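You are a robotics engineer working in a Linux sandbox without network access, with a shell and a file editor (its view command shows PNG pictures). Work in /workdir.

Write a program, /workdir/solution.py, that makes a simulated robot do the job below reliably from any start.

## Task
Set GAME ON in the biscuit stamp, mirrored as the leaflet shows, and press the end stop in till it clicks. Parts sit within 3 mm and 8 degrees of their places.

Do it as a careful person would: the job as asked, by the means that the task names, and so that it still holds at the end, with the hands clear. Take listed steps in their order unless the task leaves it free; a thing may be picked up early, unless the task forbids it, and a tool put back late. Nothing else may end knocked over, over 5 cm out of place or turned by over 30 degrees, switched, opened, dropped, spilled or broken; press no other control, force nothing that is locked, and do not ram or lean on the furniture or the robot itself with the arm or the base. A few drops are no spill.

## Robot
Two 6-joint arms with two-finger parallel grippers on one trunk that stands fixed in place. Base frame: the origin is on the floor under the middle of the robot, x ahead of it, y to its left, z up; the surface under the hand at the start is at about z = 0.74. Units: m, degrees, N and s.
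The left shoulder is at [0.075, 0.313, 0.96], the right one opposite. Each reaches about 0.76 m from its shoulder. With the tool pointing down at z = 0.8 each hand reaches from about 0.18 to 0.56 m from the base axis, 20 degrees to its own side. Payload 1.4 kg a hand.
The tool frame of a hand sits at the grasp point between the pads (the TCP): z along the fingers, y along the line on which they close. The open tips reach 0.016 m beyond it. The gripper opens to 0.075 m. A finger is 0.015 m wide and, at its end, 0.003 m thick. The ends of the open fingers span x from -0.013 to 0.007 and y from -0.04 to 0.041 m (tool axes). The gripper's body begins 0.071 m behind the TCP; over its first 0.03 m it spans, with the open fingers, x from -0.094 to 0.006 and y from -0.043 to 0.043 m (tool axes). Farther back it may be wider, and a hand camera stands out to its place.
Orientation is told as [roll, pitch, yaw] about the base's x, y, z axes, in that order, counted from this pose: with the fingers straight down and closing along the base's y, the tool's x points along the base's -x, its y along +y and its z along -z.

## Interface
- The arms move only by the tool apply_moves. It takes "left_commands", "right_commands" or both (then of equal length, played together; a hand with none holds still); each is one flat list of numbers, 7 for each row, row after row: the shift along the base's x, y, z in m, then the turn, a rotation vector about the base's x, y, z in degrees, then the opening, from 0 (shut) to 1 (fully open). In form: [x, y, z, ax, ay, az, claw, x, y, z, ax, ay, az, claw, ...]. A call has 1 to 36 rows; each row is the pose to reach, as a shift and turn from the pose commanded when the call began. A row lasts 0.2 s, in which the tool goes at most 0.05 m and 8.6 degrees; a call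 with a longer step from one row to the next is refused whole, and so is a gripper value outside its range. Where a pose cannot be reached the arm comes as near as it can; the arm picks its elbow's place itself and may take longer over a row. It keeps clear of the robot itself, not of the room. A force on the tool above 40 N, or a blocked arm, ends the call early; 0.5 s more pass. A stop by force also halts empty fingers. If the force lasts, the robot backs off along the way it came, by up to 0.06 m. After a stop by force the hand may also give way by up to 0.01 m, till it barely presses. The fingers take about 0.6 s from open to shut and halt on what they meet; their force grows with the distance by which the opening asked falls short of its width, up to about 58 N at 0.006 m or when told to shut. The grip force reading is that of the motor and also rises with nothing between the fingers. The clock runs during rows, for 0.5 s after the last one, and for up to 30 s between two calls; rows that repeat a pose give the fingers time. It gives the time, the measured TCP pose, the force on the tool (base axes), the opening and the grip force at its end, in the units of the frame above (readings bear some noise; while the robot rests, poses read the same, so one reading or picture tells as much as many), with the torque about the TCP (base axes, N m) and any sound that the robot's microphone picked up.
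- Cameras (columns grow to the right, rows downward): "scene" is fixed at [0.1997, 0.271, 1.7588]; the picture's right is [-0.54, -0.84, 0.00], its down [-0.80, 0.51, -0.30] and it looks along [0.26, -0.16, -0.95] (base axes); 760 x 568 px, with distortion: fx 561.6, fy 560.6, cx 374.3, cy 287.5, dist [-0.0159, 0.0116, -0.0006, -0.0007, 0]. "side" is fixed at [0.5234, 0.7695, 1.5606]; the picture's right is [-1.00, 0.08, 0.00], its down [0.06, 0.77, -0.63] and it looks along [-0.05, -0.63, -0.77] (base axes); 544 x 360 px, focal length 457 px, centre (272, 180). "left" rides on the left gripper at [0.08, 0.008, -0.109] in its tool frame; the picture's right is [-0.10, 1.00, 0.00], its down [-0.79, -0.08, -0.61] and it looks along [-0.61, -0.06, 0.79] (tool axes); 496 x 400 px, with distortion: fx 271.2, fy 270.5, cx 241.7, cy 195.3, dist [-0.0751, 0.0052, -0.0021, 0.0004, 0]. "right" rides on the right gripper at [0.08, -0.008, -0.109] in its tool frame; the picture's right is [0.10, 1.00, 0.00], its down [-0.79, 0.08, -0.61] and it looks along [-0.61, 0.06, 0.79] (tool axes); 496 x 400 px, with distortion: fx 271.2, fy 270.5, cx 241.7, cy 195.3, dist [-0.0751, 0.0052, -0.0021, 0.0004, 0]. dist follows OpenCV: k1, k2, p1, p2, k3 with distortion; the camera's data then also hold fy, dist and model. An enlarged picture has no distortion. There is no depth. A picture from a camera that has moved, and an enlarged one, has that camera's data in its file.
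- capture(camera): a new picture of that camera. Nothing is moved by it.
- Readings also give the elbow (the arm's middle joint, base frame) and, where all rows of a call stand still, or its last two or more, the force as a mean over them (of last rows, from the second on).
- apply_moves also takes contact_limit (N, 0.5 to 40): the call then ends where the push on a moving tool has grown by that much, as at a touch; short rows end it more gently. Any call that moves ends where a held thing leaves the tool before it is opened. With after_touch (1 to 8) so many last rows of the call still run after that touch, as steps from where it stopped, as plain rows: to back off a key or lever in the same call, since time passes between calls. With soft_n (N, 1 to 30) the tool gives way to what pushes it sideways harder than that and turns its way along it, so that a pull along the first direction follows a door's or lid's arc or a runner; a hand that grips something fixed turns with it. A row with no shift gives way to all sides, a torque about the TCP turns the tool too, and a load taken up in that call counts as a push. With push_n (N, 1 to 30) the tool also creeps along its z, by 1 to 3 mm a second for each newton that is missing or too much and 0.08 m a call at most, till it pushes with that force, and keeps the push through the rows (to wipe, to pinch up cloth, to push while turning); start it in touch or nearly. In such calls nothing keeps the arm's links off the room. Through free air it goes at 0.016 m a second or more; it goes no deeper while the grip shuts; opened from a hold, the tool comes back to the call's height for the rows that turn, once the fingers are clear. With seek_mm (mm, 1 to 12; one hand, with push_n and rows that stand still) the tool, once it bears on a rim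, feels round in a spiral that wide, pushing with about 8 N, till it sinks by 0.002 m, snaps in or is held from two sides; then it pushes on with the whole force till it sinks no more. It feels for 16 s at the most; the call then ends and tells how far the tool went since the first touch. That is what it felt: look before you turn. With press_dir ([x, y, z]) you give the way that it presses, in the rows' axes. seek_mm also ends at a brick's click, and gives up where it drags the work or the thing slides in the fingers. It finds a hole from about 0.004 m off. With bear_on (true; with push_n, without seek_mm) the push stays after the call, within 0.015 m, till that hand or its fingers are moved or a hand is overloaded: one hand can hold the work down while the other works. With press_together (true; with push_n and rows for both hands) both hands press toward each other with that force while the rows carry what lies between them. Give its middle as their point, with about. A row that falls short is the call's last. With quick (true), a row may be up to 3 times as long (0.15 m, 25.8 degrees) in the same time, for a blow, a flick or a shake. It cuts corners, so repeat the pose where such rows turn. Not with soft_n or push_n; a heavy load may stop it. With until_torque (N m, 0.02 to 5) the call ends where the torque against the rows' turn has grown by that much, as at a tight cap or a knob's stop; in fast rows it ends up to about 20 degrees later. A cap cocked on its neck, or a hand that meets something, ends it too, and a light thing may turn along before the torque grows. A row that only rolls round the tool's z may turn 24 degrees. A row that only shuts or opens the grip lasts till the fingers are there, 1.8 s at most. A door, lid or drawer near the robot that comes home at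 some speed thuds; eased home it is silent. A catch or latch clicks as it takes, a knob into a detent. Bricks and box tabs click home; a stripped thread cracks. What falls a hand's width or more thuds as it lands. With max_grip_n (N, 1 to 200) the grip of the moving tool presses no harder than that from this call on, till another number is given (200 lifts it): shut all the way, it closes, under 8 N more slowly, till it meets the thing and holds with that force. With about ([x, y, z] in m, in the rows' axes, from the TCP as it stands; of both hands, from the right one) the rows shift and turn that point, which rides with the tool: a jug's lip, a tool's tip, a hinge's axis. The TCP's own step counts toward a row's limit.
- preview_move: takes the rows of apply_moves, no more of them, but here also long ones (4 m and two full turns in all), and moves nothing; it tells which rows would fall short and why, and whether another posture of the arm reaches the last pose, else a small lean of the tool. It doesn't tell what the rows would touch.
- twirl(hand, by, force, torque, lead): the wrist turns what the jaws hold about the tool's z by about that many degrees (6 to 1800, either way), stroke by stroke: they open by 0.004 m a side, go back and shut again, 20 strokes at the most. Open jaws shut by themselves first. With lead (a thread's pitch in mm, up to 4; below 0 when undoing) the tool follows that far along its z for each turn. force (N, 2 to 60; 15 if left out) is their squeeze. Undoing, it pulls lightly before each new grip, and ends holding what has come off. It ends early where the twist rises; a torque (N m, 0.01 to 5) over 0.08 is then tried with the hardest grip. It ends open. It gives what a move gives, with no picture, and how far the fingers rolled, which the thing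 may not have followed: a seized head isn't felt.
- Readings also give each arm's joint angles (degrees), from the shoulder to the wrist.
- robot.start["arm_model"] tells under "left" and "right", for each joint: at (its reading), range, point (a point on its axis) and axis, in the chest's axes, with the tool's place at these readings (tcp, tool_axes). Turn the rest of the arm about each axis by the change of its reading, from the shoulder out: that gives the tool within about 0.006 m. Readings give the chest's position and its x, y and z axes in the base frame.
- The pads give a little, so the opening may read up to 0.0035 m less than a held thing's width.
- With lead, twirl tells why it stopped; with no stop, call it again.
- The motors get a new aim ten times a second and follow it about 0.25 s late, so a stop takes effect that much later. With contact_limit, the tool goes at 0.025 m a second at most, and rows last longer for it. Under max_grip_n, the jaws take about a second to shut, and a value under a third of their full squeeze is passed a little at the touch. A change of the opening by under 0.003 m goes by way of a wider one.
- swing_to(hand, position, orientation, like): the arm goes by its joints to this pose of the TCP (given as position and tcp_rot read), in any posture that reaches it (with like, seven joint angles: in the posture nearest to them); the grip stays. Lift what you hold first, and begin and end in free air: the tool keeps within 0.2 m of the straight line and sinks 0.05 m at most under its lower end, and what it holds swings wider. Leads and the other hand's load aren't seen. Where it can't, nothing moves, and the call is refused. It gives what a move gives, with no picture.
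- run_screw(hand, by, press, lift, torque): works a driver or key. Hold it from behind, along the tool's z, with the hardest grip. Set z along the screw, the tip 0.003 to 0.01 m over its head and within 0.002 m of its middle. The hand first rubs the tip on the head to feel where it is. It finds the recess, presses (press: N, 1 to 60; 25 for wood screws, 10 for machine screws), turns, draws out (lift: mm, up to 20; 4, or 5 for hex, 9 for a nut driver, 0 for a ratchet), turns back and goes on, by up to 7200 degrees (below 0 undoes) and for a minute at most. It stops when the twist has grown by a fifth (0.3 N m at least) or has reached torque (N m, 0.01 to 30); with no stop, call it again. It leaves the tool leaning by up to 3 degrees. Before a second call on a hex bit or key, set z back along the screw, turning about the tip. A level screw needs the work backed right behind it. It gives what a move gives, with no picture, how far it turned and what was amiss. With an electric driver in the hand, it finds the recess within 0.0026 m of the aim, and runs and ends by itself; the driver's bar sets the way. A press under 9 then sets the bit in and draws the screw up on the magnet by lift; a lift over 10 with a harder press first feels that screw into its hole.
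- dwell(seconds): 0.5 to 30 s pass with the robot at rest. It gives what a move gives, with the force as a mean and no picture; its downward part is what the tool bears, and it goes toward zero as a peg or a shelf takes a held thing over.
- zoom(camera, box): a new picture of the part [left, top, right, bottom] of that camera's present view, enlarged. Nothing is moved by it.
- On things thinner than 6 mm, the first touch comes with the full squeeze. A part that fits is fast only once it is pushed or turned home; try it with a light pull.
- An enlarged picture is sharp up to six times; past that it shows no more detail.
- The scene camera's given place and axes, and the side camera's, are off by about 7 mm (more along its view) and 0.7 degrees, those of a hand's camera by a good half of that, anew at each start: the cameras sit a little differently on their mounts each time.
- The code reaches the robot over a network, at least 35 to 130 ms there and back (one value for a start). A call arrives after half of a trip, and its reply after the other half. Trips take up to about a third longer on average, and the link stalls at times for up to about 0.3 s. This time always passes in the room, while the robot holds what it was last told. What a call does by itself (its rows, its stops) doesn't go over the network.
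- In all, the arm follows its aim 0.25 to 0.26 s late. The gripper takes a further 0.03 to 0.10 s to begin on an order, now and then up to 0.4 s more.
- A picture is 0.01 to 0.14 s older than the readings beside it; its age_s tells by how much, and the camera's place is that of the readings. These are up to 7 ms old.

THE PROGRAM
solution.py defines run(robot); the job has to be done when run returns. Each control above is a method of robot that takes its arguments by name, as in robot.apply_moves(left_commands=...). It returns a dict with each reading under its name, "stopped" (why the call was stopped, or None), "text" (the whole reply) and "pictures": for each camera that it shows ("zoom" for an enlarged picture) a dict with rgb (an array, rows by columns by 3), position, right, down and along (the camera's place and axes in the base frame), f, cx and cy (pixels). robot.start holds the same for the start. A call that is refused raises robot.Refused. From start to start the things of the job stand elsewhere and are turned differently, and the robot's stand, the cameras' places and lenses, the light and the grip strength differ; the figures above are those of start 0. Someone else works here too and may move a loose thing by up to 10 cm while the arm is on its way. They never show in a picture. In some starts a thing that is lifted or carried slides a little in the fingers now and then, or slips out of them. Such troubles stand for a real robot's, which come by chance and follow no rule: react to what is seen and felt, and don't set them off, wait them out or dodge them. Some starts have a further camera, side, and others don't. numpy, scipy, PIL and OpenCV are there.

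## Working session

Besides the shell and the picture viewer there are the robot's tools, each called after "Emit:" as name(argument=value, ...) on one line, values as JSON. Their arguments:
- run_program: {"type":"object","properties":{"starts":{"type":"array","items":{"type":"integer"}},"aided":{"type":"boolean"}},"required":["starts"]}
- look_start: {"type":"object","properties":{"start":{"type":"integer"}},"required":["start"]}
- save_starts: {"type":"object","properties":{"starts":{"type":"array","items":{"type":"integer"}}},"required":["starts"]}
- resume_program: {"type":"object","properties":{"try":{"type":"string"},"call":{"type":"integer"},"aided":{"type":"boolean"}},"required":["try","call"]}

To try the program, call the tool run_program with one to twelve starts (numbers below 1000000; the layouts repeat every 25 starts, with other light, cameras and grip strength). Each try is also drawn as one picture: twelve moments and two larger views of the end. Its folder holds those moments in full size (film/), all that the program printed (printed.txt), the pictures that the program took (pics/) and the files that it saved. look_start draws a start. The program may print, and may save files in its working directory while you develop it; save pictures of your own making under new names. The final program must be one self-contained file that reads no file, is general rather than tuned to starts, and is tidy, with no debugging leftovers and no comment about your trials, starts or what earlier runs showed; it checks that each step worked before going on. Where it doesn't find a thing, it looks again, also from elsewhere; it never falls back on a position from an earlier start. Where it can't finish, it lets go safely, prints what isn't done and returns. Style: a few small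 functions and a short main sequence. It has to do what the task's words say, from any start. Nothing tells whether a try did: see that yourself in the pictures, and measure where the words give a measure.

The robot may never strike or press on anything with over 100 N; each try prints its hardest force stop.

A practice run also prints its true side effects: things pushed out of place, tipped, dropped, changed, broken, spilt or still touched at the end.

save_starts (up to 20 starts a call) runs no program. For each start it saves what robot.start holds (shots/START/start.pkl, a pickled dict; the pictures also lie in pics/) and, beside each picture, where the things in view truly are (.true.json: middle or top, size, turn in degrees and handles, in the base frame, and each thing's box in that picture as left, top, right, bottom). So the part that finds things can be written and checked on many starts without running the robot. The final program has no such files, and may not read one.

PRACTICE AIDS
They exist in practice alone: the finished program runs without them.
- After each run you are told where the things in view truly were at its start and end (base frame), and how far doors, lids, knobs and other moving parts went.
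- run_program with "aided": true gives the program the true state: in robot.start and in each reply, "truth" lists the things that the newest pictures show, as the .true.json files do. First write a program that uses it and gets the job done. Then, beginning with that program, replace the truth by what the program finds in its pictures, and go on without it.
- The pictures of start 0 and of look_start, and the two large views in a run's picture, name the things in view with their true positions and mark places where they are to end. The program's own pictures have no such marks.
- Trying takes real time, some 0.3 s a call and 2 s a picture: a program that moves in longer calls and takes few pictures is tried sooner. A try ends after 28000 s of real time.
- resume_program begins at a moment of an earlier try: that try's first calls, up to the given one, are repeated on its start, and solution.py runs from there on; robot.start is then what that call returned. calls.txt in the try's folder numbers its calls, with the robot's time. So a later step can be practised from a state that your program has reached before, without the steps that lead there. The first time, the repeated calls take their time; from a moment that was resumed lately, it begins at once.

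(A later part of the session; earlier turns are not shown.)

```bash
cd /workdir && sed -n 900,1408p solution.py
```

```text
            + 5 * ramp(behind, -0.035, 0) + 2 * (arm.inverse(farther) is None))


class Grasp:
    """A hold on two sides of a tile: the tool's pose in the tile's frame, and the width between the pads.
    A rough one, askew or on a fallen tile, serves only to bring the tile to a better spot."""

    def __init__(self, name, quarter, tilt, skew=0.0, fallen=False):
        R = turn((quarter * np.pi / 2 + skew) * Z) @ turn(-tilt * Y) @ DOWN
        pad = R @ (0.001, 0, 0.014 if fallen else 0.011)
        self.T = pose(R, (-pad[0], -pad[1], 0.0115 - pad[2] if fallen else LIFTED - (TIP @ R[2]).min() * MM))
        self.name, self.skew, self.misses = name, skew, 0
        self.endwise, self.rough = quarter % 2 == 1, fallen or skew != 0
        self.width = ((0.0178, 0.024) if name == "stop" else (0.022, 0.02))[quarter % 2]
        self.opening = (0.03 if fallen and not self.endwise else self.width) + 0.014 + 0.02 * abs(np.sin(skew))

    def lean(self):
        """How far the tile must lean when it is set down from this hold."""
        tilt = np.arctan2(-self.T[2, 0], -self.T[2, 2])
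        return tilt - np.clip(tilt, -25 * DEG, 50 * DEG)

    def over(self, spot):
        """The tool's pose for setting the tile down on a spot."""
        return rested(self.name, spot, turn(self.lean() * self.T[:3, 1])) @ self.T


def grasps(name, skews=(0,), fallen=False):
    return [Grasp(name, quarter, tilt * DEG, skew * DEG, fallen) for quarter in range(4) for skew in skews
            for tilt in (range(-180, 180, 10) if fallen else (*range(-15, 56, 5), 52.5))]


def bay_poses(name, stamp):
    """The poses in which a part may go into the bay."""
    T = in_stamp(stamp, 0.0712, 0.0035)
    return [T, T @ pose(turn(np.pi * Z))] if name in SYMMETRIC else [T]


def free_spots(view):
    """Poses on bare places of the table, in easy reach of both arms."""
    rgb = view.sample(view.project(GRID - 0.014 * Z))
    bare = (view.likeness(rgb, "table") + view.likeness(rgb, "wood") > 0.5).astype(np.uint8)
    room = cv2.distanceTransform(cv2.medianBlur(bare, 3), cv2.DIST_L2, 3)[::5, ::5].ravel() * 0.002
    places = GRID[::5, ::5].reshape(-1, 3) - 0.014 * Z
    rank = np.linalg.norm(places[:, :2] - (0.35, 0), axis=1) - 2 * np.minimum(room, 0.06)
    spots = []
    for place in places[np.argsort(np.where((room > 0.03) & (places[:, 0] > 0.29), rank, np.inf))[:600]]:
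        if all(norm(place - other) > 0.08 for other in spots):
            spots.append(place)
    return [pose(turn(yaw * DEG * Z), spot) for spot in spots[:6] for yaw in range(0, 360, 20)]


def pusher(R, stamp):
    """For shut fingers turned by R: the TCP's offset from the middle of the pushed tile's rear foot edge,
    and the slope of the finger where it meets the tile."""
    tips = np.vstack([TIP, TIP * (1, -1, 1)]) * MM @ (stamp[:3, :3].T @ R).T
    lift = 0.0105 - tips[:, 2].min()
    shares = np.linspace(0, 1, 41)[:, None, None, None]
    points = (tips[:, None] * shares + tips[None] * (1 - shares)).reshape(-1, 3) + lift * Z
    low, high = (points[points[:, 2] < top] for top in (0.015, 0.018))
    touching = high[high[:, 0] < high[:, 0].min() + 0.3 * MM]
    offset = np.array([-high[:, 0].min(), -touching[:, 1].mean(), lift])
    return offset, np.arctan2(low[:, 0].min() - high[:, 0].min(), 0.003)


def push_pose(R, stamp, x):
    """The pose in which shut fingers turned by R touch the back of a tile at x in the channel."""
    return pose(R, apply(stamp, pusher(R, stamp)[0] + (x + 0.01, 0, FLOOR)))


def press_pose(R, stamp, x):
    """The pose in which shut fingers turned by R touch the top of a part at x in the channel."""
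    tips = np.vstack([TIP, TIP * (1, -1, 1)]) * MM @ R.T
    lowest = tips[tips[:, 2] < tips[:, 2].min() + 1 * MM]
    return pose(R, in_stamp(stamp, x, 0.021)[:3, 3] - lowest.mean(0))


def leanings(arm, place):
    """Tool orientations that lean away from an arm's base, with any roll."""
    heading = np.arctan2(*(place - arm.base)[1::-1])
    return [turn(heading * Z) @ turn(-tilt * DEG * Y) @ turn(roll * DEG * Z) @ DOWN
            for tilt in range(0, 56, 5) for roll in range(-90, 91, 15)]


# ---------------------------------------------------------------- the job

class Job:
    def __init__(self, robot):
        self.robot, self.arms = robot, [Arm(robot, hand) for hand in ("left", "right")]
        self.eyes = {arm: Camera(robot, arm.hand, arm) for arm in self.arms}
        self.fixed = [Camera(robot, name) for name in ("scene", "side") if name in robot.start["pictures"]]
        self.stamp = self.tile = self.leaflet = self.view = self.holder = self.grasp = None
        self.done, self.tiles, self.blocks, self.shifts, self.mishaps = [], {}, [], [], []
        self.jammed, self.pushes, self.vain = False, 0, 0

    def prepare(self):
        """Calibrates both hand cameras, with the fingertips in front of the table, and finds the leaflet."""
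        for arm in self.arms:
            for x, y in ((0.32, 0.2), (0.36, 0.26), (0.34, 0.12), (0.3, 0.3), (0.4, 0.2), (0.28, 0.15)):
                arm.swing((x, y * arm.side, 0.87))
                if self.eyes[arm].calibrate():
                    break
            else:
                raise Setback(f"the {arm.hand} fingertips were not seen")
            arm.park()
        self.leaflet = find_leaflet(self.fixed[0].capture())
        return True

    # ------------------------------------------------------------ the table as a whole

    def shift(self, arm, T):
        """How far an arm's own measure of a place lies from the fixed camera's."""
        known = [(round(norm(place - T[:3, 3]), 2) + (who is not arm), shift)
                 for who, place, shift, sure in reversed(self.shifts) if sure or norm(place[:2] - T[:2, 3]) < 0.012]
        return min(known, key=first, default=(0, np.zeros(3)))[1]

    def expected(self, arm, T):
        return pose(T[:3, :3], T[:3, 3] + self.shift(arm, T))

    def confirm(self, arm, T, seen):
        """Compares what a hand's camera sees with what the fixed camera showed."""
        shift = seen[:3, 3] - T[:3, 3]
        sure = norm(shift - self.shift(arm, T)) < 0.025
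        self.shifts.append((arm, T[:3, 3], shift, sure))
        if not sure:
            raise Setback("something may have been moved")

    def lookouts(self):
        """The fixed cameras, then the hands' cameras from several places over the table."""
        yield from self.fixed
        for arm in self.arms:
            for x, y, tilt in ((0.36, 0.35, 5), (0.36, 0.1, 5), (0.52, 0.12, 35), (0.54, 0.3, 35)):
                arm.line(pose(turn(-tilt * DEG * Y) @ DOWN, (x, y * arm.side, 0.89)), stride=0.03, opening=0)
                yield self.eyes[arm]
            arm.park()

    def sightings(self, name):
        """The poses of the stamp and of a part, from each lookout that shows the part.
        What only a hand sees from afar is set on the table, in the fixed camera's measure."""
        stamp = None
        for camera in self.lookouts():
            camera.capture()
            seen = find_stamp(camera, self.stamp, self.tiles) if stamp is None or not camera.arm else None
            stamp = stamp if seen is None else seen
            if stamp is not None:
                last = in_channel(stamp, name, self.tiles[name]) if name in self.tiles else self.tile
                tile = pose() if self.holder else find_tile(camera, name, stamp, self.leaflet, self.tiles, last)
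                if tile is not None and camera.arm and seen is None:
                    tile[:2, 3] -= self.shift(camera.arm, tile)[:2]
                    tile[2, 3] += TABLE - apply(tile, corners_of(SHAPES[name]))[:, 2].min()
                if tile is not None:
                    yield stamp, tile

    def survey(self, name):
        """Finds the stamp, the part in work and what lies around, with the arms drawn back.
        After some vain tries to pick the part up, it goes by another lookout."""
        for arm in self.arms:
            arm.park()
        found = list(itertools.islice(self.sightings(name), (1, 1, 1, 2, 2, 3, 3)[self.vain % 7]))
        if not found:
            raise Setback("it or the stamp was not found")
        for arm in self.arms:
            arm.park()
        stamp, tile = found[-1]
        self.stamp, self.tile, self.view = stamp, tile, self.fixed[0].wide
        put_in = self.tiles.pop(name, None) is not None
        if in_bay(name, stamp, tile) or put_in and at_lips(stamp, tile):
            self.tiles[name] = apply(inv(stamp), tile[:3, 3])[0]
        self.blocks = stamp_blocks(stamp, len(self.done)) + loose_blocks(self.view, stamp, self.leaflet, tile)

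    def strain(self, arm, T, gap):
        """How awkward a tool pose is; one that is like the pose at a setback counts as worse."""
        steps = [difference(at, T) for who, at in self.mishaps if who is arm]
        alike = sum(norm(step[:3]) < 0.09 and norm(step[3:]) < 20 * DEG for step in steps)
        return strain(arm, T, gap, self.blocks, self.leaflet, self.shift(arm, T)) + alike

    def to_bay(self, arm, grasp):
        """The cost of putting a part into the bay from this hold, and its pose there."""
        if grasp.rough or grasp.misses > 1 or grasp.endwise and grasp.name == "stop":
            return np.inf, None
        return min(((self.strain(arm, T @ grasp.T, grasp.width + 0.008) + 0.3 * grasp.endwise, T)
                    for T in bay_poses(grasp.name, self.stamp)), key=first)

    def to_spot(self, arm, grasp, spot):
        return 0.3 * self.strain(arm, grasp.over(spot), grasp.opening)

    def to_grip(self, arm, grasp, T):
        askew = (grasp.skew / (10 * DEG)) ** 2 + abs(grasp.lean()) / (5 * DEG)
        return self.strain(arm, T @ grasp.T, grasp.opening) + askew

    def ranked(self, holds, cost):
        options = [(cost(arm, grasp), arm, grasp) for arm in self.arms for grasp in holds]
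        return sorted((option for option in options if option[0] < np.inf), key=first)

    def plan(self, name):
        """The arm, the grasp and where to take the part: to the bay, or to a spot where it is gripped anew."""
        starts = [(0, self.holder, self.grasp)] if self.holder else []
        for skews in ((0,), (-45, -30, -15, 0, 15, 30)):
            if not starts or starts[0][0] > 9:
                holds = grasps(name, skews, self.tile[2, 2] < 0.9)
                starts = self.ranked(holds, lambda *way: self.to_grip(*way, self.tile))
        ends = self.ranked(grasps(name), lambda *way: self.to_bay(*way)[0])
        if not starts or not ends:
            raise Setback("it or the bay is out of reach")
        best = (np.inf,)
        for cost, arm, grasp in starts:
            more, T = self.to_bay(arm, grasp)
            best = min(best, (cost + more, arm, grasp, T), key=first)
        for spot in free_spots(self.view) if best[0] > starts[0][0] + ends[0][0] + 2 else ():
            onward = 2 + min(cost + self.to_grip(arm, grasp, spot) for cost, arm, grasp in ends[:8])
            for cost, arm, grasp in starts[:8] if onward + starts[0][0] < best[0] else ():
                best = min(best, (cost + self.to_spot(arm, grasp, spot) + onward, arm, grasp, spot), key=first)
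        if best[0] == np.inf:
            raise Setback("no way was found to take it to the bay")
        return best[1:]

    # ------------------------------------------------------------ looking from a hand

    def held(self, arm):
        return arm.T @ inv(self.grasp.T)

    def in_the_way(self, arm, name=None):
        """What hides things from a hand's camera."""
        return [(finger_shape(arm.gap), arm.T)] + ([(SHAPES[name], self.held(arm))] if name else [])

    def see_tile(self, arm, name, T, radius=0.0):
        """A loose tile's pose. A first look searches within radius; a later one may leave the pose as it is.
        After a poor fit it is tried without its foot, which a tray's rim may hide."""
        view = self.eyes[arm].zoom(apply(T, 0.01 * Z) + CUBE * (0.025 + radius, 0.025 + radius, 0.014))
        yaws, doubt = (np.arange(-12, 13, 4), FIRST_DOUBT) if radius else (np.zeros(1), NEXT_DOUBT)
        fingers = self.in_the_way(arm)
        score, found = search(view, SHAPES[name], T, radius or 0.01, yaws * DEG, 0.7 * MM, hidden=fingers)
        best_fit = lambda parts: max((fit(view, parts, start, doubt, fingers, (5, 3, 2, 1.2, 0.8, 0.6))
                                      for start in (found, T)), key=first)
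        share, seen = best_fit(SHAPES[name])
        if share < 0.5:
            upper = best_fit(SHAPES[name] + [RIM])
            share, seen = upper if upper[0] > share - 0.1 else (share, seen)
        if share + score < (0.8 if radius else 0.3):
            raise Setback("it is not where it was seen")
        return seen if radius or share > 0.35 else T

    def see_stamp(self, arm, name, stamp, radius=0.0, whole=False):
        """The stamp's pose and the view of it, or of its bay. A first look searches within radius;
        a later one may leave the pose as it is."""
        around = CUBE * ((0.09 if whole else 0.05) + radius, 0.03 + radius, 0.012) + (0 if whole else 0.055, 0, 0.025)
        view = self.eyes[arm].zoom(np.vstack([apply(stamp, around), apply(arm.T, CUBE * 0.018 + 0.025 * Z)]))
        yaws, doubt = (np.arange(-8, 9, 2), FIRST_DOUBT) if radius else (np.arange(-2, 3, 2), NEXT_DOUBT)
        hidden = self.in_the_way(arm, name if self.holder else None)
        share, seen = track_stamp(view, stamp, radius or 0.014, yaws * DEG, doubt, self.tiles, hidden)
        if share < 0.45 and self.clear_of(arm, stamp):
            raise Setback("the stamp is not where it was seen")
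        return seen if share > 0.45 else stamp, view

    def clear_of(self, arm, stamp):
        """Whether the held part, or else the fingertips, are well above the stamp's walls."""
        low = self.held(arm)[:3, 3] if self.holder else apply(arm.T, 0.016 * Z) - 0.012 * Z
        return apply(inv(stamp), low)[2] > WALL + 0.002

    def see_held(self, arm, name, view, behind=()):
        """Checks how the part sits in the fingers."""
        if arm.gap < self.grasp.width - 0.005:
            raise Setback("it has slipped out of the fingers")
        share, T = track_held(view, name, arm.T, self.held(arm), [*self.in_the_way(arm), *behind], bool(behind))
        self.grasp.T = inv(T) @ arm.T
        if share < 0.2:
            self.grasp.misses += 1
            raise Setback("it has moved in the fingers")

    # ------------------------------------------------------------ the steps

    def pick(self, arm, name, grasp):
        T = self.expected(arm, self.tile)
        arm.travel(raised(T @ grasp.T, HOVER), stride=0.03, opening=grasp.opening / arm.SPAN)
        T = self.see_tile(arm, name, T, 0.04)
        self.confirm(arm, self.tile, T)
        arm.line(raised(T @ grasp.T, 0.022))
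        for _ in range(3):
            T = self.see_tile(arm, name, T)
            miss = difference(T @ grasp.T, arm.T)
            if norm(miss[:2]) < 0.003 and norm(miss[3:]) < 3 * DEG:
                break
            arm.settle(raised(T @ grasp.T, 0.017), 1.5 * MM, 3 * MM, 1.5 * DEG, tries=3)
        arm.settle(raised(T @ grasp.T, 0.008), 2 * MM, 2 * MM, 2 * DEG, tries=2)
        arm.settle(T @ grasp.T, 2 * MM, 1.2 * MM, 2 * DEG, tries=5)
        at = inv(T) @ arm.T
        if norm(at[:3, 3] - grasp.T[:3, 3]) > 0.007:
            raise Setback("the fingers did not get round it")
        arm.grip(0, max_grip_n=15)
        if not -0.002 < arm.gap - grasp.width < (0.013 if grasp.rough else 0.0006):
            raise Setback("it was not gripped squarely")
        across = grasp.T[:3, 1]
        grasp.T[:3, 3] = at[:3, 3] - across * (across @ at[:3, 3])
        self.holder, self.grasp, self.vain = arm, grasp, 0
        arm.lift(HOVER)
        if not grasp.rough:
            self.see_held(arm, name, self.eyes[arm].zoom(apply(self.held(arm), CUBE * 0.025 + 0.01 * Z)))

    def let_go(self, arm):
        arm.release()
        self.holder = None
        arm.rise()

    def set_down(self, arm, spot):
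        T = pose(p=self.shift(arm, spot)) @ self.grasp.over(spot)
        arm.travel(raised(T, HOVER))
        arm.line(raised(T, 0.012))
        arm.line(raised(T, -0.001), stride=0.003)
        self.tile = None if self.grasp.rough else spot
        self.let_go(arm)

    def insert(self, arm, name, target):
        """Lowers the held part into the bay, steering it by the hand's camera. Once between the walls it is not lifted.
        The stop first goes down well behind the last tile, so as not to catch on it."""
        bay, stamp = inv(self.stamp) @ target, self.expected(arm, target) @ inv(target) @ self.stamp
        goal = lambda height, back=0.0: stamp @ pose(p=(back, 0, FLOOR + height - bay[2, 3])) @ bay @ self.grasp.T
        steer = lambda T, *bounds: arm.settle(T, *bounds, about=inv(self.grasp.T))
        wide = 0.006 * (name == "stop")
        self.grasp.misses += 1
        arm.travel(goal(0.05))
        stamp, _ = self.see_stamp(arm, name, stamp, 0.035)
        self.confirm(arm, target, stamp @ bay)
        arm.line(goal(0.022 + wide, wide))
        for ease in np.linspace(1, 1.6, 12):
            stamp, view = self.see_stamp(arm, name, stamp)
            if self.clear_of(arm, stamp):
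                self.see_held(arm, name, view, [(SHAPES["stamp"], stamp), *loaded(stamp, self.tiles)])
                if self.strain(arm, target @ self.grasp.T, arm.gap + 0.008) == np.inf:
                    raise Setback("it cannot reach the bay as it is held")
            miss = difference(inv(stamp) @ self.held(arm), bay)
            height = miss[2] + bay[2, 3] - FLOOR
            if height < 0.0042 or self.clicked():
                break
            if wide and height > 0.017 and miss[0] < 0.002:
                steer(goal(0.026, wide), 1.5 * MM, 2 * MM, 2 * DEG, 3)
            elif height > 0.014:
                steer(goal(0.0115, wide), 0.9 * MM, 1.5 * MM, 1.5 * DEG, 4)
            elif max(abs(miss[0]) / 0.0018, abs(miss[1]) / 0.0011, norm(miss[3:]) / (3 * DEG)) < ease:
                for lower in (0.007,) if height > 0.0095 else (0.004, 0.0015):
                    steer(goal(lower), 1 * MM, 1.2 * MM, 2 * DEG, 2)
            else:
                steer(goal(0.011 if height > 0.007 else height), 0.7 * MM, 1.5 * MM, 1.5 * DEG, 3)
        if apply(inv(stamp), self.held(arm)[:3, 3])[2] > WALL - 0.0012 and not self.clicked():
            raise Setback("it did not go into the bay")
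        self.tiles[name] = bay[0, 3]
        self.let_go(arm)

    def come_over(self, arm, name, T):
        """Brings the shut fingers high over a pose at the stamp, and gives the stamp as seen from there."""
        x = self.tiles[name]
        place = in_stamp(self.stamp, x)
        shift = pose(p=self.shift(arm, place))
        arm.line(raised(shift @ T, 0.045), stride=0.03, opening=0)
        stamp, _ = self.see_stamp(arm, name, shift @ self.stamp, 0.035, whole=True)
        self.confirm(arm, place, in_stamp(stamp, x))
        return stamp

    def slider(self, begin, end):
        """The arm and the tool's orientation for a push along the channel."""
        options = []
        for arm in self.arms:
            for R in leanings(arm, in_stamp(self.stamp, (begin + end) / 2)[:3, 3]):
                slope = pusher(R, self.stamp)[1]
                cost = sum(self.strain(arm, push_pose(R, self.stamp, x), 0) for x in (begin, end - 0.002))
                options.append((cost + 2 * (slope / (25 * DEG)) ** 2, arm, R))
        cost, arm, R = min(options, key=first)
        if cost == np.inf:
            raise Setback("no way was found to slide it")
        return arm, R

    def slide(self, name):
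        """Pushes a tile along the channel to its place with the shut fingertips, and stops if the stamp goes along.
        A run-up in short steps takes up the play in the joints."""
        begin, end = self.tiles[name], slot(name)
        arm, R = self.slider(begin + 0.022, end)
        goal = lambda x, height=0.0: raised(push_pose(R, stamp, x), height + 0.0025 * ramp(x, 0.05, 0.06))
        look = lambda: self.see_stamp(arm, name, stamp, whole=True)[0]
        stamp = self.come_over(arm, name, push_pose(R, self.stamp, begin + 0.022))
        arm.line(goal(begin + 0.022, 0.016))
        stamp = look()
        for height in (0.007, 0):
            arm.settle(goal(begin + 0.022, height), 3 * MM, 2 * MM, 2 * DEG, tries=2)
        for x in begin + np.array([0.018, 0.014, 0.01]):
            arm.line(goal(x), lead=1)
        stamp = before = look()
        arm.settle(goal(x), 4 * MM, 2.5 * MM, 3 * DEG, tries=2)
        for x in [x for x in begin - np.array([-5, 1, 8, 16, 45, 80, 115]) * MM if x > end + 0.01] + [end + 0.006]:
            arm.line(goal(x), stride=0.005, lead=1)
            self.tiles[name] = min(x, begin)
            stamp = look() if x < begin - 0.005 else stamp
            if apply(inv(before), stamp[:3, 3])[0] < -0.009:
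                self.jammed = True
                arm.lift(HOVER, 0.01, lead=1)
                raise Setback("it jams in the channel")
        arm.line(goal(end - 0.0005), stride=0.004, lead=1)
        for _ in range(3):
            if difference(goal(end), arm.T)[:3] @ stamp[:3, 0] > -0.3 * MM:
                break
            arm.settle(goal(end - 0.001), 0.6 * MM, 2 * MM, 3 * DEG, tries=1)
        self.tiles[name] = end
        self.pushes += 1
        arm.line(goal(end + 0.006, 0.004), arm.nearest(goal(end + 0.006, HOVER)), stride=0.01, lead=1)

    def press(self, name, forces):
        """Presses a part down with the shut fingertips, harder each time, till a click is heard."""
        x = self.tiles[name]
        cost, arm, R = min(((self.strain(arm, press_pose(R, self.stamp, x), 0) + abs(R[2, 1]), arm, R)
                            for arm in self.arms for R in leanings(arm, self.tile[:3, 3])), key=first)
        if cost == np.inf:
            raise Setback("no way was found to press it")
        stamp = self.come_over(arm, name, press_pose(R, self.stamp, x))
        arm.line(raised(press_pose(R, stamp, x), 0.015))
        for height in (0.007, 0.004):
            stamp, _ = self.see_stamp(arm, name, stamp, whole=x < 0.05)
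            arm.settle(raised(press_pose(R, stamp, x), height), 1.5 * MM, 1.5 * MM, 2 * DEG, tries=3)
        above = arm.T
        for force in forces:
            if not self.clicked() and norm(difference(arm.T, above)[:2]) < 0.006:
                arm.bear(force)
        arm.lift(0.02, 0.005)
        if name == "stop" and not self.clicked():
            raise Setback("no click was heard")

    def clicked(self):
        return any(arm.heard & {"snap", "click"} for arm in self.arms)

    def is_home(self, name):
        """Whether a tile stands at its place. The next tile takes it along, so the last is judged most strictly.
        Once it has been pushed home twice it gets more leeway, as a shadow can mislead the camera."""
        leeway = (0.0015, 0.0025) if name == "G" else (0.0025, 0.008)
        return self.tiles[name] < slot(name) + leeway[self.pushes > 1]

    def recover(self):
        """Opens a hand that has missed, lost or clicked in its part, and lifts both. A halt upsets the aims of both."""
        if self.holder and (self.holder.gap < 0.012 or self.clicked()):
            self.holder = self.tile = None
        halted = any(arm.halted for arm in self.arms)
        for arm in self.arms:
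            arm.halted = halted
            if arm is not self.holder and arm.opening == 0 and arm.gap > 0.005:
                arm.release()
            arm.rise()

    def advance(self, name):
        """Looks how a part stands and takes the next step with it. Tells whether it is home."""
        self.recover()
        self.survey(name)
        if name == "stop" and self.clicked() and over_channel(self.stamp, self.tile):
            return True
        if name not in self.tiles:
            self.vain += not self.holder
            arm, grasp, target = self.plan(name)
            for each in self.arms:
                each.heard.clear()
            if not self.holder:
                self.pick(arm, name, grasp)
            if over_channel(self.stamp, target):
                self.insert(arm, name, target)
            else:
                self.set_down(arm, target)
        elif name == "stop":
            self.press(name, (5, 9, 14))
        elif self.is_home(name):
            return True
        elif self.jammed:
            self.jammed = False
            self.press(name, (4,))
        else:
            self.slide(name)
        return False

    def attempt(self, what, step, *arguments):
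        """Takes a step and gives its result; after a setback it tells so and gives None."""
        try:
            return step(*arguments)
        except (Setback, self.robot.Refused) as setback:
            print(f"{what}: {setback}")
            self.mishaps += [(arm, arm.T) for arm in self.arms if arm.T[2, 3] < 0.87]

    def set_part(self, name):
        """Works on a part till it is home, and tells whether it is."""
        self.tile, self.pushes, self.vain = None, 0, 0
        if any(self.attempt(name, self.advance, name) for _ in range(16)):
            self.tiles[name] = slot(name)
            self.done.append(name)
        return name in self.done

    def put_down(self):
        self.recover()
        if self.holder:
            cost = lambda spot: self.to_spot(self.holder, self.grasp, spot)
            self.set_down(self.holder, min(free_spots(self.view), key=cost))

    def finish(self):
        """Puts down what is still held and draws both hands back."""
        for _ in range(3):
            self.attempt("letting go", self.put_down)
        for arm in self.arms:
            self.attempt("drawing back", arm.park)


def run(robot):
    job = Job(robot)
    if job.attempt("start", job.prepare):
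        for name in ORDER:
            if not job.set_part(name):
                break
    job.finish()
    missing = ORDER[len(job.done):]
    print("Not done: " + ", ".join(missing) if missing else "GAME ON is set and the end stop has clicked in.")
```

Emit:
run_program(starts=[24,200,201,202,203,204,205,206,207,208,209,210], aided=false)

```text
start 24: the program ran to its end; ended at 1202 s after 608 calls; force stops 0; side effects: none; picture: runs/028_start24/film.png
truly, at the start (base frame, m): biscuit stamp middle [0.502, 0.103, 0.756], turned 145.0 degrees; purple letter tile middle [0.669, -0.236, 0.75], turned -6.0 degrees; blue letter tile middle [0.635, 0.093, 0.75], turned 158.0 degrees; blank tile middle [0.525, 0.416, 0.749], turned -172.0 degrees; green letter tile middle [0.557, -0.311, 0.75], turned -129.0 degrees; pink letter tile middle [0.515, 0.343, 0.754], turned -28.0 degrees; orange letter tile middle [0.461, -0.016, 0.75], turned 83.0 degrees; red letter tile middle [0.642, 0.437, 0.75], turned 131.0 degrees; end stop middle [0.505, -0.099, 0.753], turned -15.0 degrees; brown letter tile middle [0.519, -0.22, 0.754], turned -98.0 degrees; cream tile tray middle [0.555, -0.17, 0.745], turned -90.0 degrees; teal letter tile middle [0.555, 0.3, 0.754], turned -90.0 degrees; grey tile tray middle [0.555, 0.3, 0.745], turned -90.0 degrees
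truly, at the end (base frame, m): biscuit stamp middle [0.503, 0.102, 0.756], turned 145.0 degrees; purple letter tile middle [0.564, 0.061, 0.768], turned 145.0 degrees; blue letter tile middle [0.547, 0.072, 0.768], turned 145.0 degrees; blank tile middle [0.531, 0.084, 0.767], turned 145.0 degrees; green letter tile middle [0.515, 0.095, 0.768], turned 145.0 degrees; pink letter tile middle [0.498, 0.106, 0.768], turned 145.0 degrees; orange letter tile middle [0.482, 0.118, 0.768], turned 145.0 degrees; red letter tile middle [0.465, 0.129, 0.768], turned 146.0 degrees; end stop middle [0.445, 0.143, 0.767], turned -35.0 degrees; brown letter tile middle [0.487, -0.205, 0.754], turned -106.0 degrees; teal letter tile middle [0.555, 0.3, 0.754], turned -90.0 degrees; grey tile tray middle [0.555, 0.3, 0.745], turned -90.0 degrees; cream tile tray middle [0.529, -0.16, 0.745], turned -98.0 degrees
GAME ON is set and the end stop has clicked in.

start 200: the program ran to its end; ended at 1479 s after 662 calls; force stops 0; side effects: none; picture: runs/028_start200/film.png
truly, at the start (base frame, m): biscuit stamp middle [0.551, 0.072, 0.756], turned -96.0 degrees; purple letter tile middle [0.36, 0.064, 0.75], turned -64.0 degrees; blue letter tile middle [0.377, 0.3, 0.75], turned -41.0 degrees; blank tile middle [0.618, 0.424, 0.749], turned 49.0 degrees; green letter tile middle [0.448, 0.109, 0.75], turned -111.0 degrees; pink letter tile middle [0.58, 0.226, 0.754], turned 119.0 degrees; orange letter tile middle [0.463, -0.028, 0.75], turned -179.0 degrees; red letter tile middle [0.369, 0.372, 0.75], turned -130.0 degrees; end stop middle [0.41, -0.108, 0.749], turned 172.0 degrees; brown letter tile middle [0.521, -0.23, 0.754], turned -96.0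 degrees; cream tile tray middle [0.554, -0.178, 0.745], turned -88.0 degrees; teal letter tile middle [0.568, 0.291, 0.754], turned -90.0 degrees; grey tile tray middle [0.568, 0.291, 0.745], turned -90.0 degrees
truly, at the end (base frame, m): biscuit stamp middle [0.55, 0.072, 0.756], turned -97.0 degrees; purple letter tile middle [0.56, 0.145, 0.768], turned -97.0 degrees; blue letter tile middle [0.557, 0.125, 0.768], turned -97.0 degrees; blank tile middle [0.555, 0.106, 0.767], turned -97.0 degrees; green letter tile middle [0.553, 0.086, 0.768], turned -97.0 degrees; pink letter tile middle [0.55, 0.066, 0.768], turned -97.0 degrees; orange letter tile middle [0.548, 0.046, 0.768], turned -97.0 degrees; red letter tile middle [0.545, 0.026, 0.768], turned -97.0 degrees; end stop middle [0.542, 0.002, 0.767], turned -98.0 degrees; brown letter tile middle [0.521, -0.23, 0.754], turned -96.0 degrees; teal letter tile middle [0.568, 0.291, 0.754], turned -90.0 degrees; grey tile tray middle [0.568, 0.291, 0.745], turned -90.0 degrees; cream tile tray middle [0.554, -0.178, 0.745], turned -88.0 degrees
N: it cannot reach the bay as it is held
GAME ON is set and the end stop has clicked in.

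start 201: the program ran to its end; ended at 1392 s after 607 calls; force stops 0; side effects: none; picture: runs/028_start201/film.png
truly, at the start (base frame, m): biscuit stamp middle [0.408, 0.091, 0.756], turned -180.0 degrees; purple letter tile middle [0.547, -0.309, 0.75], turned 43.0 degrees; blue letter tile middle [0.451, 0.232, 0.75], turned 161.0 degrees; blank tile middle [0.617, 0.29, 0.753], turned 133.0 degrees; green letter tile middle [0.544, -0.056, 0.75], turned -107.0 degrees; pink letter tile middle [0.353, 0.157, 0.75], turned 152.0 degrees; orange letter tile middle [0.415, -0.181, 0.75], turned -68.0 degrees; red letter tile middle [0.528, 0.226, 0.754], turned 156.0 degrees; end stop middle [0.671, -0.304, 0.749], turned -84.0 degrees; brown letter tile middle [0.519, -0.22, 0.754], turned -98.0 degrees; cream tile tray middle [0.555, -0.17, 0.745], turned -90.0 degrees; teal letter tile middle [0.555, 0.3, 0.754], turned -90.0 degrees; grey tile tray middle [0.555, 0.3, 0.745], turned -90.0 degrees
truly, at the end (base frame, m): biscuit stamp middle [0.408, 0.09, 0.756], turned -179.0 degrees; purple letter tile middle [0.481, 0.092, 0.768], turned 1.0 degrees; blue letter tile middle [0.461, 0.091, 0.768], turned -179.0 degrees; blank tile middle [0.441, 0.091, 0.767], turned 1.0 degrees; green letter tile middle [0.421, 0.091, 0.768], turned -179.0 degrees; pink letter tile middle [0.401, 0.09, 0.768], turned -179.0 degrees; orange letter tile middle [0.381, 0.09, 0.768], turned -179.0 degrees; red letter tile middle [0.361, 0.09, 0.768], turned -179.0 degrees; end stop middle [0.337, 0.089, 0.767], turned 1.0 degrees; brown letter tile middle [0.519, -0.22, 0.754], turned -98.0 degrees; teal letter tile middle [0.555, 0.3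, 0.754], turned -90.0 degrees; grey tile tray middle [0.555, 0.3, 0.745], turned -90.0 degrees; cream tile tray middle [0.555, -0.17, 0.745], turned -90.0 degrees
GAME ON is set and the end stop has clicked in.

start 202: the program ran to its end; ended at 1354 s after 620 calls; force stops 0; side effects: none; picture: runs/028_start202/film.png
truly, at the start (base frame, m): biscuit stamp middle [0.446, 0.098, 0.756], turned -2.0 degrees; purple letter tile middle [0.455, -0.037, 0.75], turned -157.0 degrees; blue letter tile middle [0.539, -0.022, 0.75], turned 27.0 degrees; blank tile middle [0.571, 0.175, 0.749], turned -38.0 degrees; green letter tile middle [0.473, 0.019, 0.75], turned -138.0 degrees; pink letter tile middle [0.621, 0.362, 0.75], turned -157.0 degrees; orange letter tile middle [0.404, -0.099, 0.75], turned 90.0 degrees; red letter tile middle [0.351, 0.295, 0.75], turned 0.0 degrees; end stop middle [0.44, -0.149, 0.753], turned 9.0 degrees; brown letter tile middle [0.469, -0.22, 0.754], turned -98.0 degrees; cream tile tray middle [0.505, -0.17, 0.745], turned -90.0 degrees; teal letter tile middle [0.5, 0.306, 0.754], turned -93.0 degrees; grey tile tray middle [0.5, 0.306, 0.745], turned -93.0 degrees
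truly, at the end (base frame, m): biscuit stamp middle [0.453, 0.099, 0.756], turned -1.0 degrees; purple letter tile middle [0.38, 0.1, 0.768], turned 179.0 degrees; blue letter tile middle [0.4, 0.1, 0.768], turned -1.0 degrees; blank tile middle [0.42, 0.099, 0.767], turned -1.0 degrees; green letter tile middle [0.44, 0.099, 0.768], turned -1.0 degrees; pink letter tile middle [0.46, 0.098, 0.768], turned -1.0 degrees; orange letter tile middle [0.48, 0.098, 0.768], turned -1.0 degrees; red letter tile middle [0.5, 0.099, 0.768], turned -1.0 degrees; end stop middle [0.524, 0.098, 0.767], turned 0.0 degrees; brown letter tile middle [0.469, -0.22, 0.754], turned -98.0 degrees; teal letter tile middle [0.5, 0.306, 0.754], turned -93.0 degrees; grey tile tray middle [0.5, 0.306, 0.745], turned -93.0 degrees; cream tile tray middle [0.505, -0.17, 0.745], turned -90.0 degrees
GAME ON is set and the end stop has clicked in.

start 203: the program ran to its end; ended at 4877 s after 1052 calls; force stops 0; side effects: none; picture: runs/028_start203/film.png
truly, at the start (base frame, m): biscuit stamp middle [0.496, -0.004, 0.756], turned -95.0 degrees; purple letter tile middle [0.647, -0.26, 0.75], turned 135.0 degrees; blue letter tile middle [0.482, 0.191, 0.754], turned -43.0 degrees; blank tile middle [0.423, 0.108, 0.749], turned 82.0 degrees; green letter tile middle [0.566, -0.014, 0.75], turned -174.0 degrees; pink letter tile middle [0.409, -0.047, 0.75], turned 6.0 degrees; orange letter tile middle [0.467, -0.226, 0.754], turned 67.0 degrees; red letter tile middle [0.488, 0.318, 0.754], turned 89.0 degrees; end stop middle [0.393, 0.01, 0.749], turned -178.0 degrees; brown letter tile middle [0.468, -0.271, 0.754], turned -96.0 degrees; teal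 letter tile middle [0.485, 0.252, 0.754], turned -87.0 degrees; cream tile tray middle [0.502, -0.22, 0.745], turned -88.0 degrees; grey tile tray middle [0.485, 0.252, 0.745], turned -87.0 degrees; stamp leaflet middle [0.729, 0.108, 0.873], turned -89.0 degrees
truly, at the end (base frame, m): biscuit stamp middle [0.223, -0.278, 0.756], turned 68.0 degrees; purple letter tile middle [0.199, -0.336, 0.768], turned -111.0 degrees; blue letter tile middle [0.207, -0.317, 0.768], turned 69.0 degrees; blank tile middle [0.218, -0.289, 0.767], turned -114.0 degrees; green letter tile middle [0.566, -0.014, 0.75], turned -174.0 degrees; pink letter tile middle [0.409, -0.047, 0.75], turned 6.0 degrees; orange letter tile middle [0.451, -0.412, 0.754], turned 86.0 degrees; red letter tile middle [0.488, 0.318, 0.754], turned 89.0 degrees; end stop middle [0.393, 0.01, 0.749], turned -178.0 degrees; teal letter tile middle [0.485, 0.252, 0.754], turned -87.0 degrees; brown letter tile middle [0.466, -0.454, 0.754], turned -78.0 degrees; cream tile tray middle [0.483, -0.395, 0.745], turned -70.0 degrees; grey tile tray middle [0.485, 0.252, 0.745], turned -87.0 degrees
blank: it or the stamp was not found
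blank: it is not where it was seen
blank: it is not where it was seen
blank: it is not where it was seen
  return _methods._mean(a, axis=axis, dtype=dtype,
  ret = um.true_divide(
blank: it is not where it was seen
blank: it is not where it was seen
blank: it is not where it was seen
blank: it is not where it was seen
blank: it is not where it was seen
blank: it is not where it was seen
blank: it is not where it was seen
blank: it is not where it was seen
blank: it is not where it was seen
blank: it is not where it was seen
blank: it is not where it was seen
Not done: blank, E, M, A, G, stop

start 204: the program ran to its end; ended at 1151 s after 579 calls; force stops 0; side effects: none; picture: runs/028_start204/film.png
truly, at the start (base frame, m): biscuit stamp middle [0.46, -0.051, 0.756], turned -93.0 degrees; purple letter tile middle [0.543, -0.128, 0.75], turned -87.0 degrees; blue letter tile middle [0.377, -0.109, 0.75], turned 97.0 degrees; blank tile middle [0.456, 0.24, 0.753], turned -30.0 degrees; green letter tile middle [0.593, -0.107, 0.75], turned -106.0 degrees; pink letter tile middle [0.45, 0.084, 0.75], turned 173.0 degrees; orange letter tile middle [0.369, 0.005, 0.75], turned 9.0 degrees; red letter tile middle [0.371, 0.196, 0.75], turned 52.0 degrees; end stop middle [0.463, -0.248, 0.753], turned -64.0 degrees; teal letter tile middle [0.511, 0.212, 0.754], turned -91.0 degrees; grey tile tray middle [0.511, 0.212, 0.745], turned -91.0 degrees; brown letter tile middle [0.469, -0.32, 0.754], turned -98.0 degrees; cream tile tray middle [0.505, -0.27, 0.745], turned -90.0 degrees
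truly, at the end (base frame, m): biscuit stamp middle [0.459, -0.051, 0.756], turned -93.0 degrees; purple letter tile middle [0.464, 0.023, 0.768], turned -93.0 degrees; blue letter tile middle [0.462, 0.003, 0.768], turned 87.0 degrees; blank tile middle [0.46, -0.017, 0.767], turned -93.0 degrees; green letter tile middle [0.46, -0.037, 0.768], turned -93.0 degrees; pink letter tile middle [0.459, -0.057, 0.768], turned -93.0 degrees; orange letter tile middle [0.457, -0.077, 0.768], turned -93.0 degrees; red letter tile middle [0.456, -0.097, 0.768], turned -93.0 degrees; end stop middle [0.455, -0.121, 0.767], turned 87.0 degrees; brown letter tile middle [0.469, -0.32, 0.754], turned -98.0 degrees; cream tile tray middle [0.505, -0.27, 0.745], turned -90.0 degrees; teal letter tile middle [0.511, 0.212, 0.754], turned -91.0 degrees; grey tile tray middle [0.511, 0.212, 0.745], turned -91.0 degrees
GAME ON is set and the end stop has clicked in.

start 205: the program ran to its end; ended at 1186 s after 589 calls; force stops 0; side effects: none; picture: runs/028_start205/film.png
truly, at the start (base frame, m): biscuit stamp middle [0.48, -0.058, 0.756], turned 177.0 degrees; purple letter tile middle [0.592, -0.293, 0.754], turned 142.0 degrees; blue letter tile middle [0.334, 0.238, 0.75], turned -4.0 degrees; blank tile middle [0.574, 0.237, 0.753], turned -95.0 degrees; green letter tile middle [0.659, 0.012, 0.75], turned -155.0 degrees; pink letter tile middle [0.599, 0.04, 0.75], turned -176.0 degrees; orange letter tile middle [0.535, -0.265, 0.754], turned 51.0 degrees; red letter tile middle [0.452, 0.309, 0.75], turned 159.0 degrees; end stop middle [0.613, -0.242, 0.753], turned -166.0 degrees; teal letter tile middle [0.555, 0.2, 0.754], turned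 -90.0 degrees; grey tile tray middle [0.555, 0.2, 0.745], turned -90.0 degrees; brown letter tile middle [0.521, -0.329, 0.754], turned -90.0 degrees; cream tile tray middle [0.551, -0.275, 0.745], turned -82.0 degrees
truly, at the end (base frame, m): biscuit stamp middle [0.48, -0.058, 0.756], turned 177.0 degrees; purple letter tile middle [0.554, -0.062, 0.768], turned 177.0 degrees; blue letter tile middle [0.534, -0.061, 0.768], turned -3.0 degrees; blank tile middle [0.514, -0.06, 0.767], turned 177.0 degrees; green letter tile middle [0.494, -0.058, 0.768], turned 177.0 degrees; pink letter tile middle [0.474, -0.057, 0.768], turned 177.0 degrees; orange letter tile middle [0.454, -0.056, 0.768], turned 177.0 degrees; red letter tile middle [0.434, -0.055, 0.768], turned 176.0 degrees; end stop middle [0.409, -0.054, 0.767], turned 177.0 degrees; brown letter tile middle [0.521, -0.329, 0.754], turned -90.0 degrees; cream tile tray middle [0.551, -0.275, 0.745], turned -82.0 degrees; teal letter tile middle [0.555, 0.2, 0.754], turned -90.0 degrees; grey tile tray middle [0.555, 0.2, 0.745], turned -90.0 degrees
GAME ON is set and the end stop has clicked in.

start 206: the program ran to its end; ended at 1168 s after 576 calls; force stops 0; side effects: none; picture: runs/028_start206/film.png
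truly, at the start (base frame, m): biscuit stamp middle [0.491, -0.082, 0.756], turned 157.0 degrees; purple letter tile middle [0.571, 0.03, 0.75], turned -172.0 degrees; blue letter tile middle [0.572, 0.203, 0.754], turned 7.0 degrees; blank tile middle [0.34, 0.163, 0.749], turned 23.0 degrees; green letter tile middle [0.453, -0.246, 0.754], turned -13.0 degrees; pink letter tile middle [0.447, 0.31, 0.75], turned 105.0 degrees; orange letter tile middle [0.47, -0.406, 0.75], turned 106.0 degrees; red letter tile middle [0.501, 0.016, 0.75], turned -157.0 degrees; end stop middle [0.387, 0.055, 0.749], turned 121.0 degrees; brown letter tile middle [0.469, -0.32, 0.754], turned -98.0 degrees; cream tile tray middle [0.505, -0.27, 0.745], turned -90.0 degrees; teal letter tile middle [0.505, 0.2, 0.754], turned -90.0 degrees; grey tile tray middle [0.505, 0.2, 0.745], turned -90.0 degrees; folded blue t-shirt middle [0.492, 0.721, 0.771], turned -89.0 degrees; folded navy t-shirt middle [0.495, 0.725, 0.75], turned -91.0 degrees; stamp leaflet middle [0.739, -0.123, 0.873], turned -82.0 degrees
truly, at the end (base frame, m): biscuit stamp middle [0.492, -0.081, 0.756], turned 156.0 degrees; purple letter tile middle [0.559, -0.111, 0.768], turned -24.0 degrees; blue letter tile middle [0.541, -0.103, 0.768], turned -24.0 degrees; blank tile middle [0.523, -0.095, 0.767], turned -24.0 degrees; green letter tile middle [0.504, -0.087, 0.768], turned 156.0 degrees; pink letter tile middle [0.486, -0.079, 0.768], turned 156.0 degrees; orange letter tile middle [0.468, -0.07, 0.768], turned 156.0 degrees; red letter tile middle [0.449, -0.063, 0.768], turned 156.0 degrees; end stop middle [0.427, -0.052, 0.767], turned -24.0 degrees; brown letter tile middle [0.469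, -0.32, 0.754], turned -98.0 degrees; cream tile tray middle [0.505, -0.27, 0.745], turned -90.0 degrees; teal letter tile middle [0.505, 0.2, 0.754], turned -90.0 degrees; grey tile tray middle [0.505, 0.2, 0.745], turned -90.0 degrees
N: it cannot reach the bay as it is held
blank: it is not where it was seen
GAME ON is set and the end stop has clicked in.

start 207: the program ran to its end; ended at 1346 s after 617 calls; force stops 0; side effects: none; picture: runs/028_start207/film.png
truly, at the start (base frame, m): biscuit stamp middle [0.556, -0.006, 0.756], turned -172.0 degrees; purple letter tile middle [0.525, 0.178, 0.75], turned -22.0 degrees; blue letter tile middle [0.393, 0.246, 0.75], turned -158.0 degrees; blank tile middle [0.623, 0.152, 0.749], turned -114.0 degrees; green letter tile middle [0.564, -0.299, 0.75], turned -3.0 degrees; pink letter tile middle [0.416, 0.363, 0.75], turned 149.0 degrees; orange letter tile middle [0.422, -0.082, 0.75], turned -1.0 degrees; red letter tile middle [0.438, 0.287, 0.75], turned 169.0 degrees; end stop middle [0.564, -0.105, 0.753], turned -133.0 degrees; brown letter tile middle [0.519, -0.22, 0.754], turned -98.0 degrees; cream tile tray middle [0.555, -0.17, 0.745], turned -90.0 degrees; teal letter tile middle [0.557, 0.31, 0.754], turned -90.0 degrees; grey tile tray middle [0.557, 0.31, 0.745], turned -90.0 degrees
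truly, at the end (base frame, m): biscuit stamp middle [0.556, -0.004, 0.756], turned -173.0 degrees; purple letter tile middle [0.629, 0.005, 0.768], turned 7.0 degrees; blue letter tile middle [0.609, 0.003, 0.768], turned -173.0 degrees; blank tile middle [0.59, 0.0, 0.767], turned -173.0 degrees; green letter tile middle [0.57, -0.003, 0.768], turned -173.0 degrees; pink letter tile middle [0.55, -0.005, 0.768], turned -173.0 degrees; orange letter tile middle [0.53, -0.008, 0.768], turned -173.0 degrees; red letter tile middle [0.51, -0.01, 0.768], turned -173.0 degrees; end stop middle [0.486, -0.012, 0.767], turned -174.0 degrees; brown letter tile middle [0.519, -0.22, 0.754], turned -98.0 degrees; teal letter tile middle [0.557, 0.31, 0.754], turned -90.0 degrees; grey tile tray middle [0.557, 0.31, 0.745], turned -90.0 degrees; cream tile tray middle [0.555, -0.17, 0.745], turned -90.0 degrees
GAME ON is set and the end stop has clicked in.

start 208: the program ran to its end; ended at 1136 s after 568 calls; force stops 0; side effects: none; picture: runs/028_start208/film.png
truly, at the start (base frame, m): biscuit stamp middle [0.362, 0.077, 0.756], turned -24.0 degrees; purple letter tile middle [0.408, -0.022, 0.75], turned -14.0 degrees; blue letter tile middle [0.554, 0.438, 0.75], turned -170.0 degrees; blank tile middle [0.596, 0.304, 0.753], turned 165.0 degrees; green letter tile middle [0.524, -0.301, 0.75], turned -176.0 degrees; pink letter tile middle [0.378, 0.405, 0.75], turned 7.0 degrees; orange letter tile middle [0.58, 0.009, 0.75], turned 36.0 degrees; red letter tile middle [0.454, 0.438, 0.75], turned 141.0 degrees; end stop middle [0.536, 0.115, 0.749], turned 167.0 degrees; brown letter tile middle [0.469, -0.22, 0.754], turned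 -98.0 degrees; cream tile tray middle [0.505, -0.17, 0.745], turned -90.0 degrees; teal letter tile middle [0.529, 0.296, 0.754], turned -95.0 degrees; grey tile tray middle [0.529, 0.296, 0.745], turned -95.0 degrees
truly, at the end (base frame, m): biscuit stamp middle [0.361, 0.078, 0.756], turned -24.0 degrees; purple letter tile middle [0.294, 0.107, 0.768], turned -24.0 degrees; blue letter tile middle [0.312, 0.1, 0.768], turned 156.0 degrees; blank tile middle [0.33, 0.092, 0.767], turned 156.0 degrees; green letter tile middle [0.349, 0.084, 0.768], turned -24.0 degrees; pink letter tile middle [0.367, 0.075, 0.768], turned -24.0 degrees; orange letter tile middle [0.385, 0.067, 0.768], turned -24.0 degrees; red letter tile middle [0.404, 0.059, 0.768], turned -24.0 degrees; end stop middle [0.426, 0.049, 0.767], turned 156.0 degrees; brown letter tile middle [0.469, -0.22, 0.754], turned -98.0 degrees; teal letter tile middle [0.529, 0.296, 0.754], turned -95.0 degrees; grey tile tray middle [0.529, 0.296, 0.745], turned -95.0 degrees; cream tile tray middle [0.505, -0.17, 0.745], turned -90.0 degrees
A: it is not where it was seen
GAME ON is set and the end stop has clicked in.

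start 209: the program ran to its end; ended at 1374 s after 622 calls; force stops 0; side effects: none; picture: runs/028_start209/film.png
truly, at the start (base frame, m): biscuit stamp middle [0.493, 0.106, 0.756], turned -88.0 degrees; purple letter tile middle [0.59, -0.244, 0.75], turned 133.0 degrees; blue letter tile middle [0.36, 0.411, 0.75], turned 156.0 degrees; blank tile middle [0.614, 0.141, 0.749], turned 0.0 degrees; green letter tile middle [0.494, -0.053, 0.754], turned -170.0 degrees; pink letter tile middle [0.601, 0.084, 0.75], turned -99.0 degrees; orange letter tile middle [0.606, -0.106, 0.75], turned -172.0 degrees; red letter tile middle [0.339, 0.223, 0.75], turned -137.0 degrees; end stop middle [0.413, 0.014, 0.749], turned -75.0 degrees; teal letter tile middle [0.503, 0.367, 0.754], turned -86.0 degrees; grey tile tray middle [0.503, 0.367, 0.745], turned -86.0 degrees; brown letter tile middle [0.469, -0.17, 0.754], turned -98.0 degrees; cream tile tray middle [0.505, -0.12, 0.745], turned -90.0 degrees; stamp leaflet middle [0.756, 0.181, 0.873], turned -85.0 degrees
truly, at the end (base frame, m): biscuit stamp middle [0.492, 0.106, 0.756], turned -89.0 degrees; purple letter tile middle [0.49, 0.179, 0.768], turned 91.0 degrees; blue letter tile middle [0.491, 0.159, 0.768], turned 91.0 degrees; blank tile middle [0.491, 0.139, 0.767], turned -89.0 degrees; green letter tile middle [0.492, 0.119, 0.768], turned -89.0 degrees; pink letter tile middle [0.492, 0.099, 0.768], turned -89.0 degrees; orange letter tile middle [0.492, 0.079, 0.768], turned -89.0 degrees; red letter tile middle [0.492, 0.059, 0.768], turned -89.0 degrees; end stop middle [0.493, 0.035, 0.767], turned -88.0 degrees; teal letter tile middle [0.503, 0.367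, 0.754], turned -86.0 degrees; brown letter tile middle [0.469, -0.17, 0.754], turned -98.0 degrees; grey tile tray middle [0.503, 0.367, 0.745], turned -86.0 degrees; cream tile tray middle [0.505, -0.12, 0.745], turned -90.0 degrees
N: it cannot reach the bay as it is held
N: something may have been moved
blank: the stamp is not where it was seen
GAME ON is set and the end stop has clicked in.

start 210: the program ran to its end; ended at 1328 s after 597 calls; force stops 0; side effects: none; picture: runs/028_start210/film.png
truly, at the start (base frame, m): biscuit stamp middle [0.374, 0.003, 0.756], turned 161.0 degrees; purple letter tile middle [0.453, -0.218, 0.754], turned 98.0 degrees; blue letter tile middle [0.584, 0.063, 0.75], turned 139.0 degrees; blank tile middle [0.421, 0.384, 0.749], turned -155.0 degrees; green letter tile middle [0.517, -0.342, 0.75], turned 167.0 degrees; pink letter tile middle [0.53, 0.046, 0.75], turned 90.0 degrees; orange letter tile middle [0.511, -0.18, 0.754], turned 167.0 degrees; red letter tile middle [0.372, 0.282, 0.75], turned -45.0 degrees; end stop middle [0.381, -0.109, 0.749], turned -88.0 degrees; brown letter tile middle [0.475, -0.265, 0.754], turned -98.0 degrees; cream tile tray middle [0.511, -0.215, 0.745], turned -90.0 degrees; teal letter tile middle [0.506, 0.241, 0.754], turned -88.0 degrees; grey tile tray middle [0.506, 0.241, 0.745], turned -88.0 degrees; folded blue t-shirt middle [0.492, 0.771, 0.771], turned -89.0 degrees
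truly, at the end (base frame, m): biscuit stamp middle [0.374, 0.004, 0.756], turned 160.0 degrees; purple letter tile middle [0.443, -0.021, 0.768], turned 159.0 degrees; blue letter tile middle [0.424, -0.014, 0.768], turned 159.0 degrees; blank tile middle [0.406, -0.007, 0.767], turned 159.0 degrees; green letter tile middle [0.387, -0.001, 0.768], turned 159.0 degrees; pink letter tile middle [0.368, 0.006, 0.768], turned 159.0 degrees; orange letter tile middle [0.349, 0.012, 0.768], turned 159.0 degrees; red letter tile middle [0.33, 0.02, 0.768], turned 159.0 degrees; end stop middle [0.308, 0.027, 0.767], turned 160.0 degrees; brown letter tile middle [0.475, -0.265, 0.754], turned -98.0 degrees; teal letter tile middle [0.506, 0.241, 0.754], turned -88.0 degrees; grey tile tray middle [0.506, 0.241, 0.745], turned -88.0 degrees; cream tile tray middle [0.511, -0.215, 0.745], turned -90.0 degrees
N: something may have been moved
O: something may have been moved
GAME ON is set and the end stop has clicked in.
```

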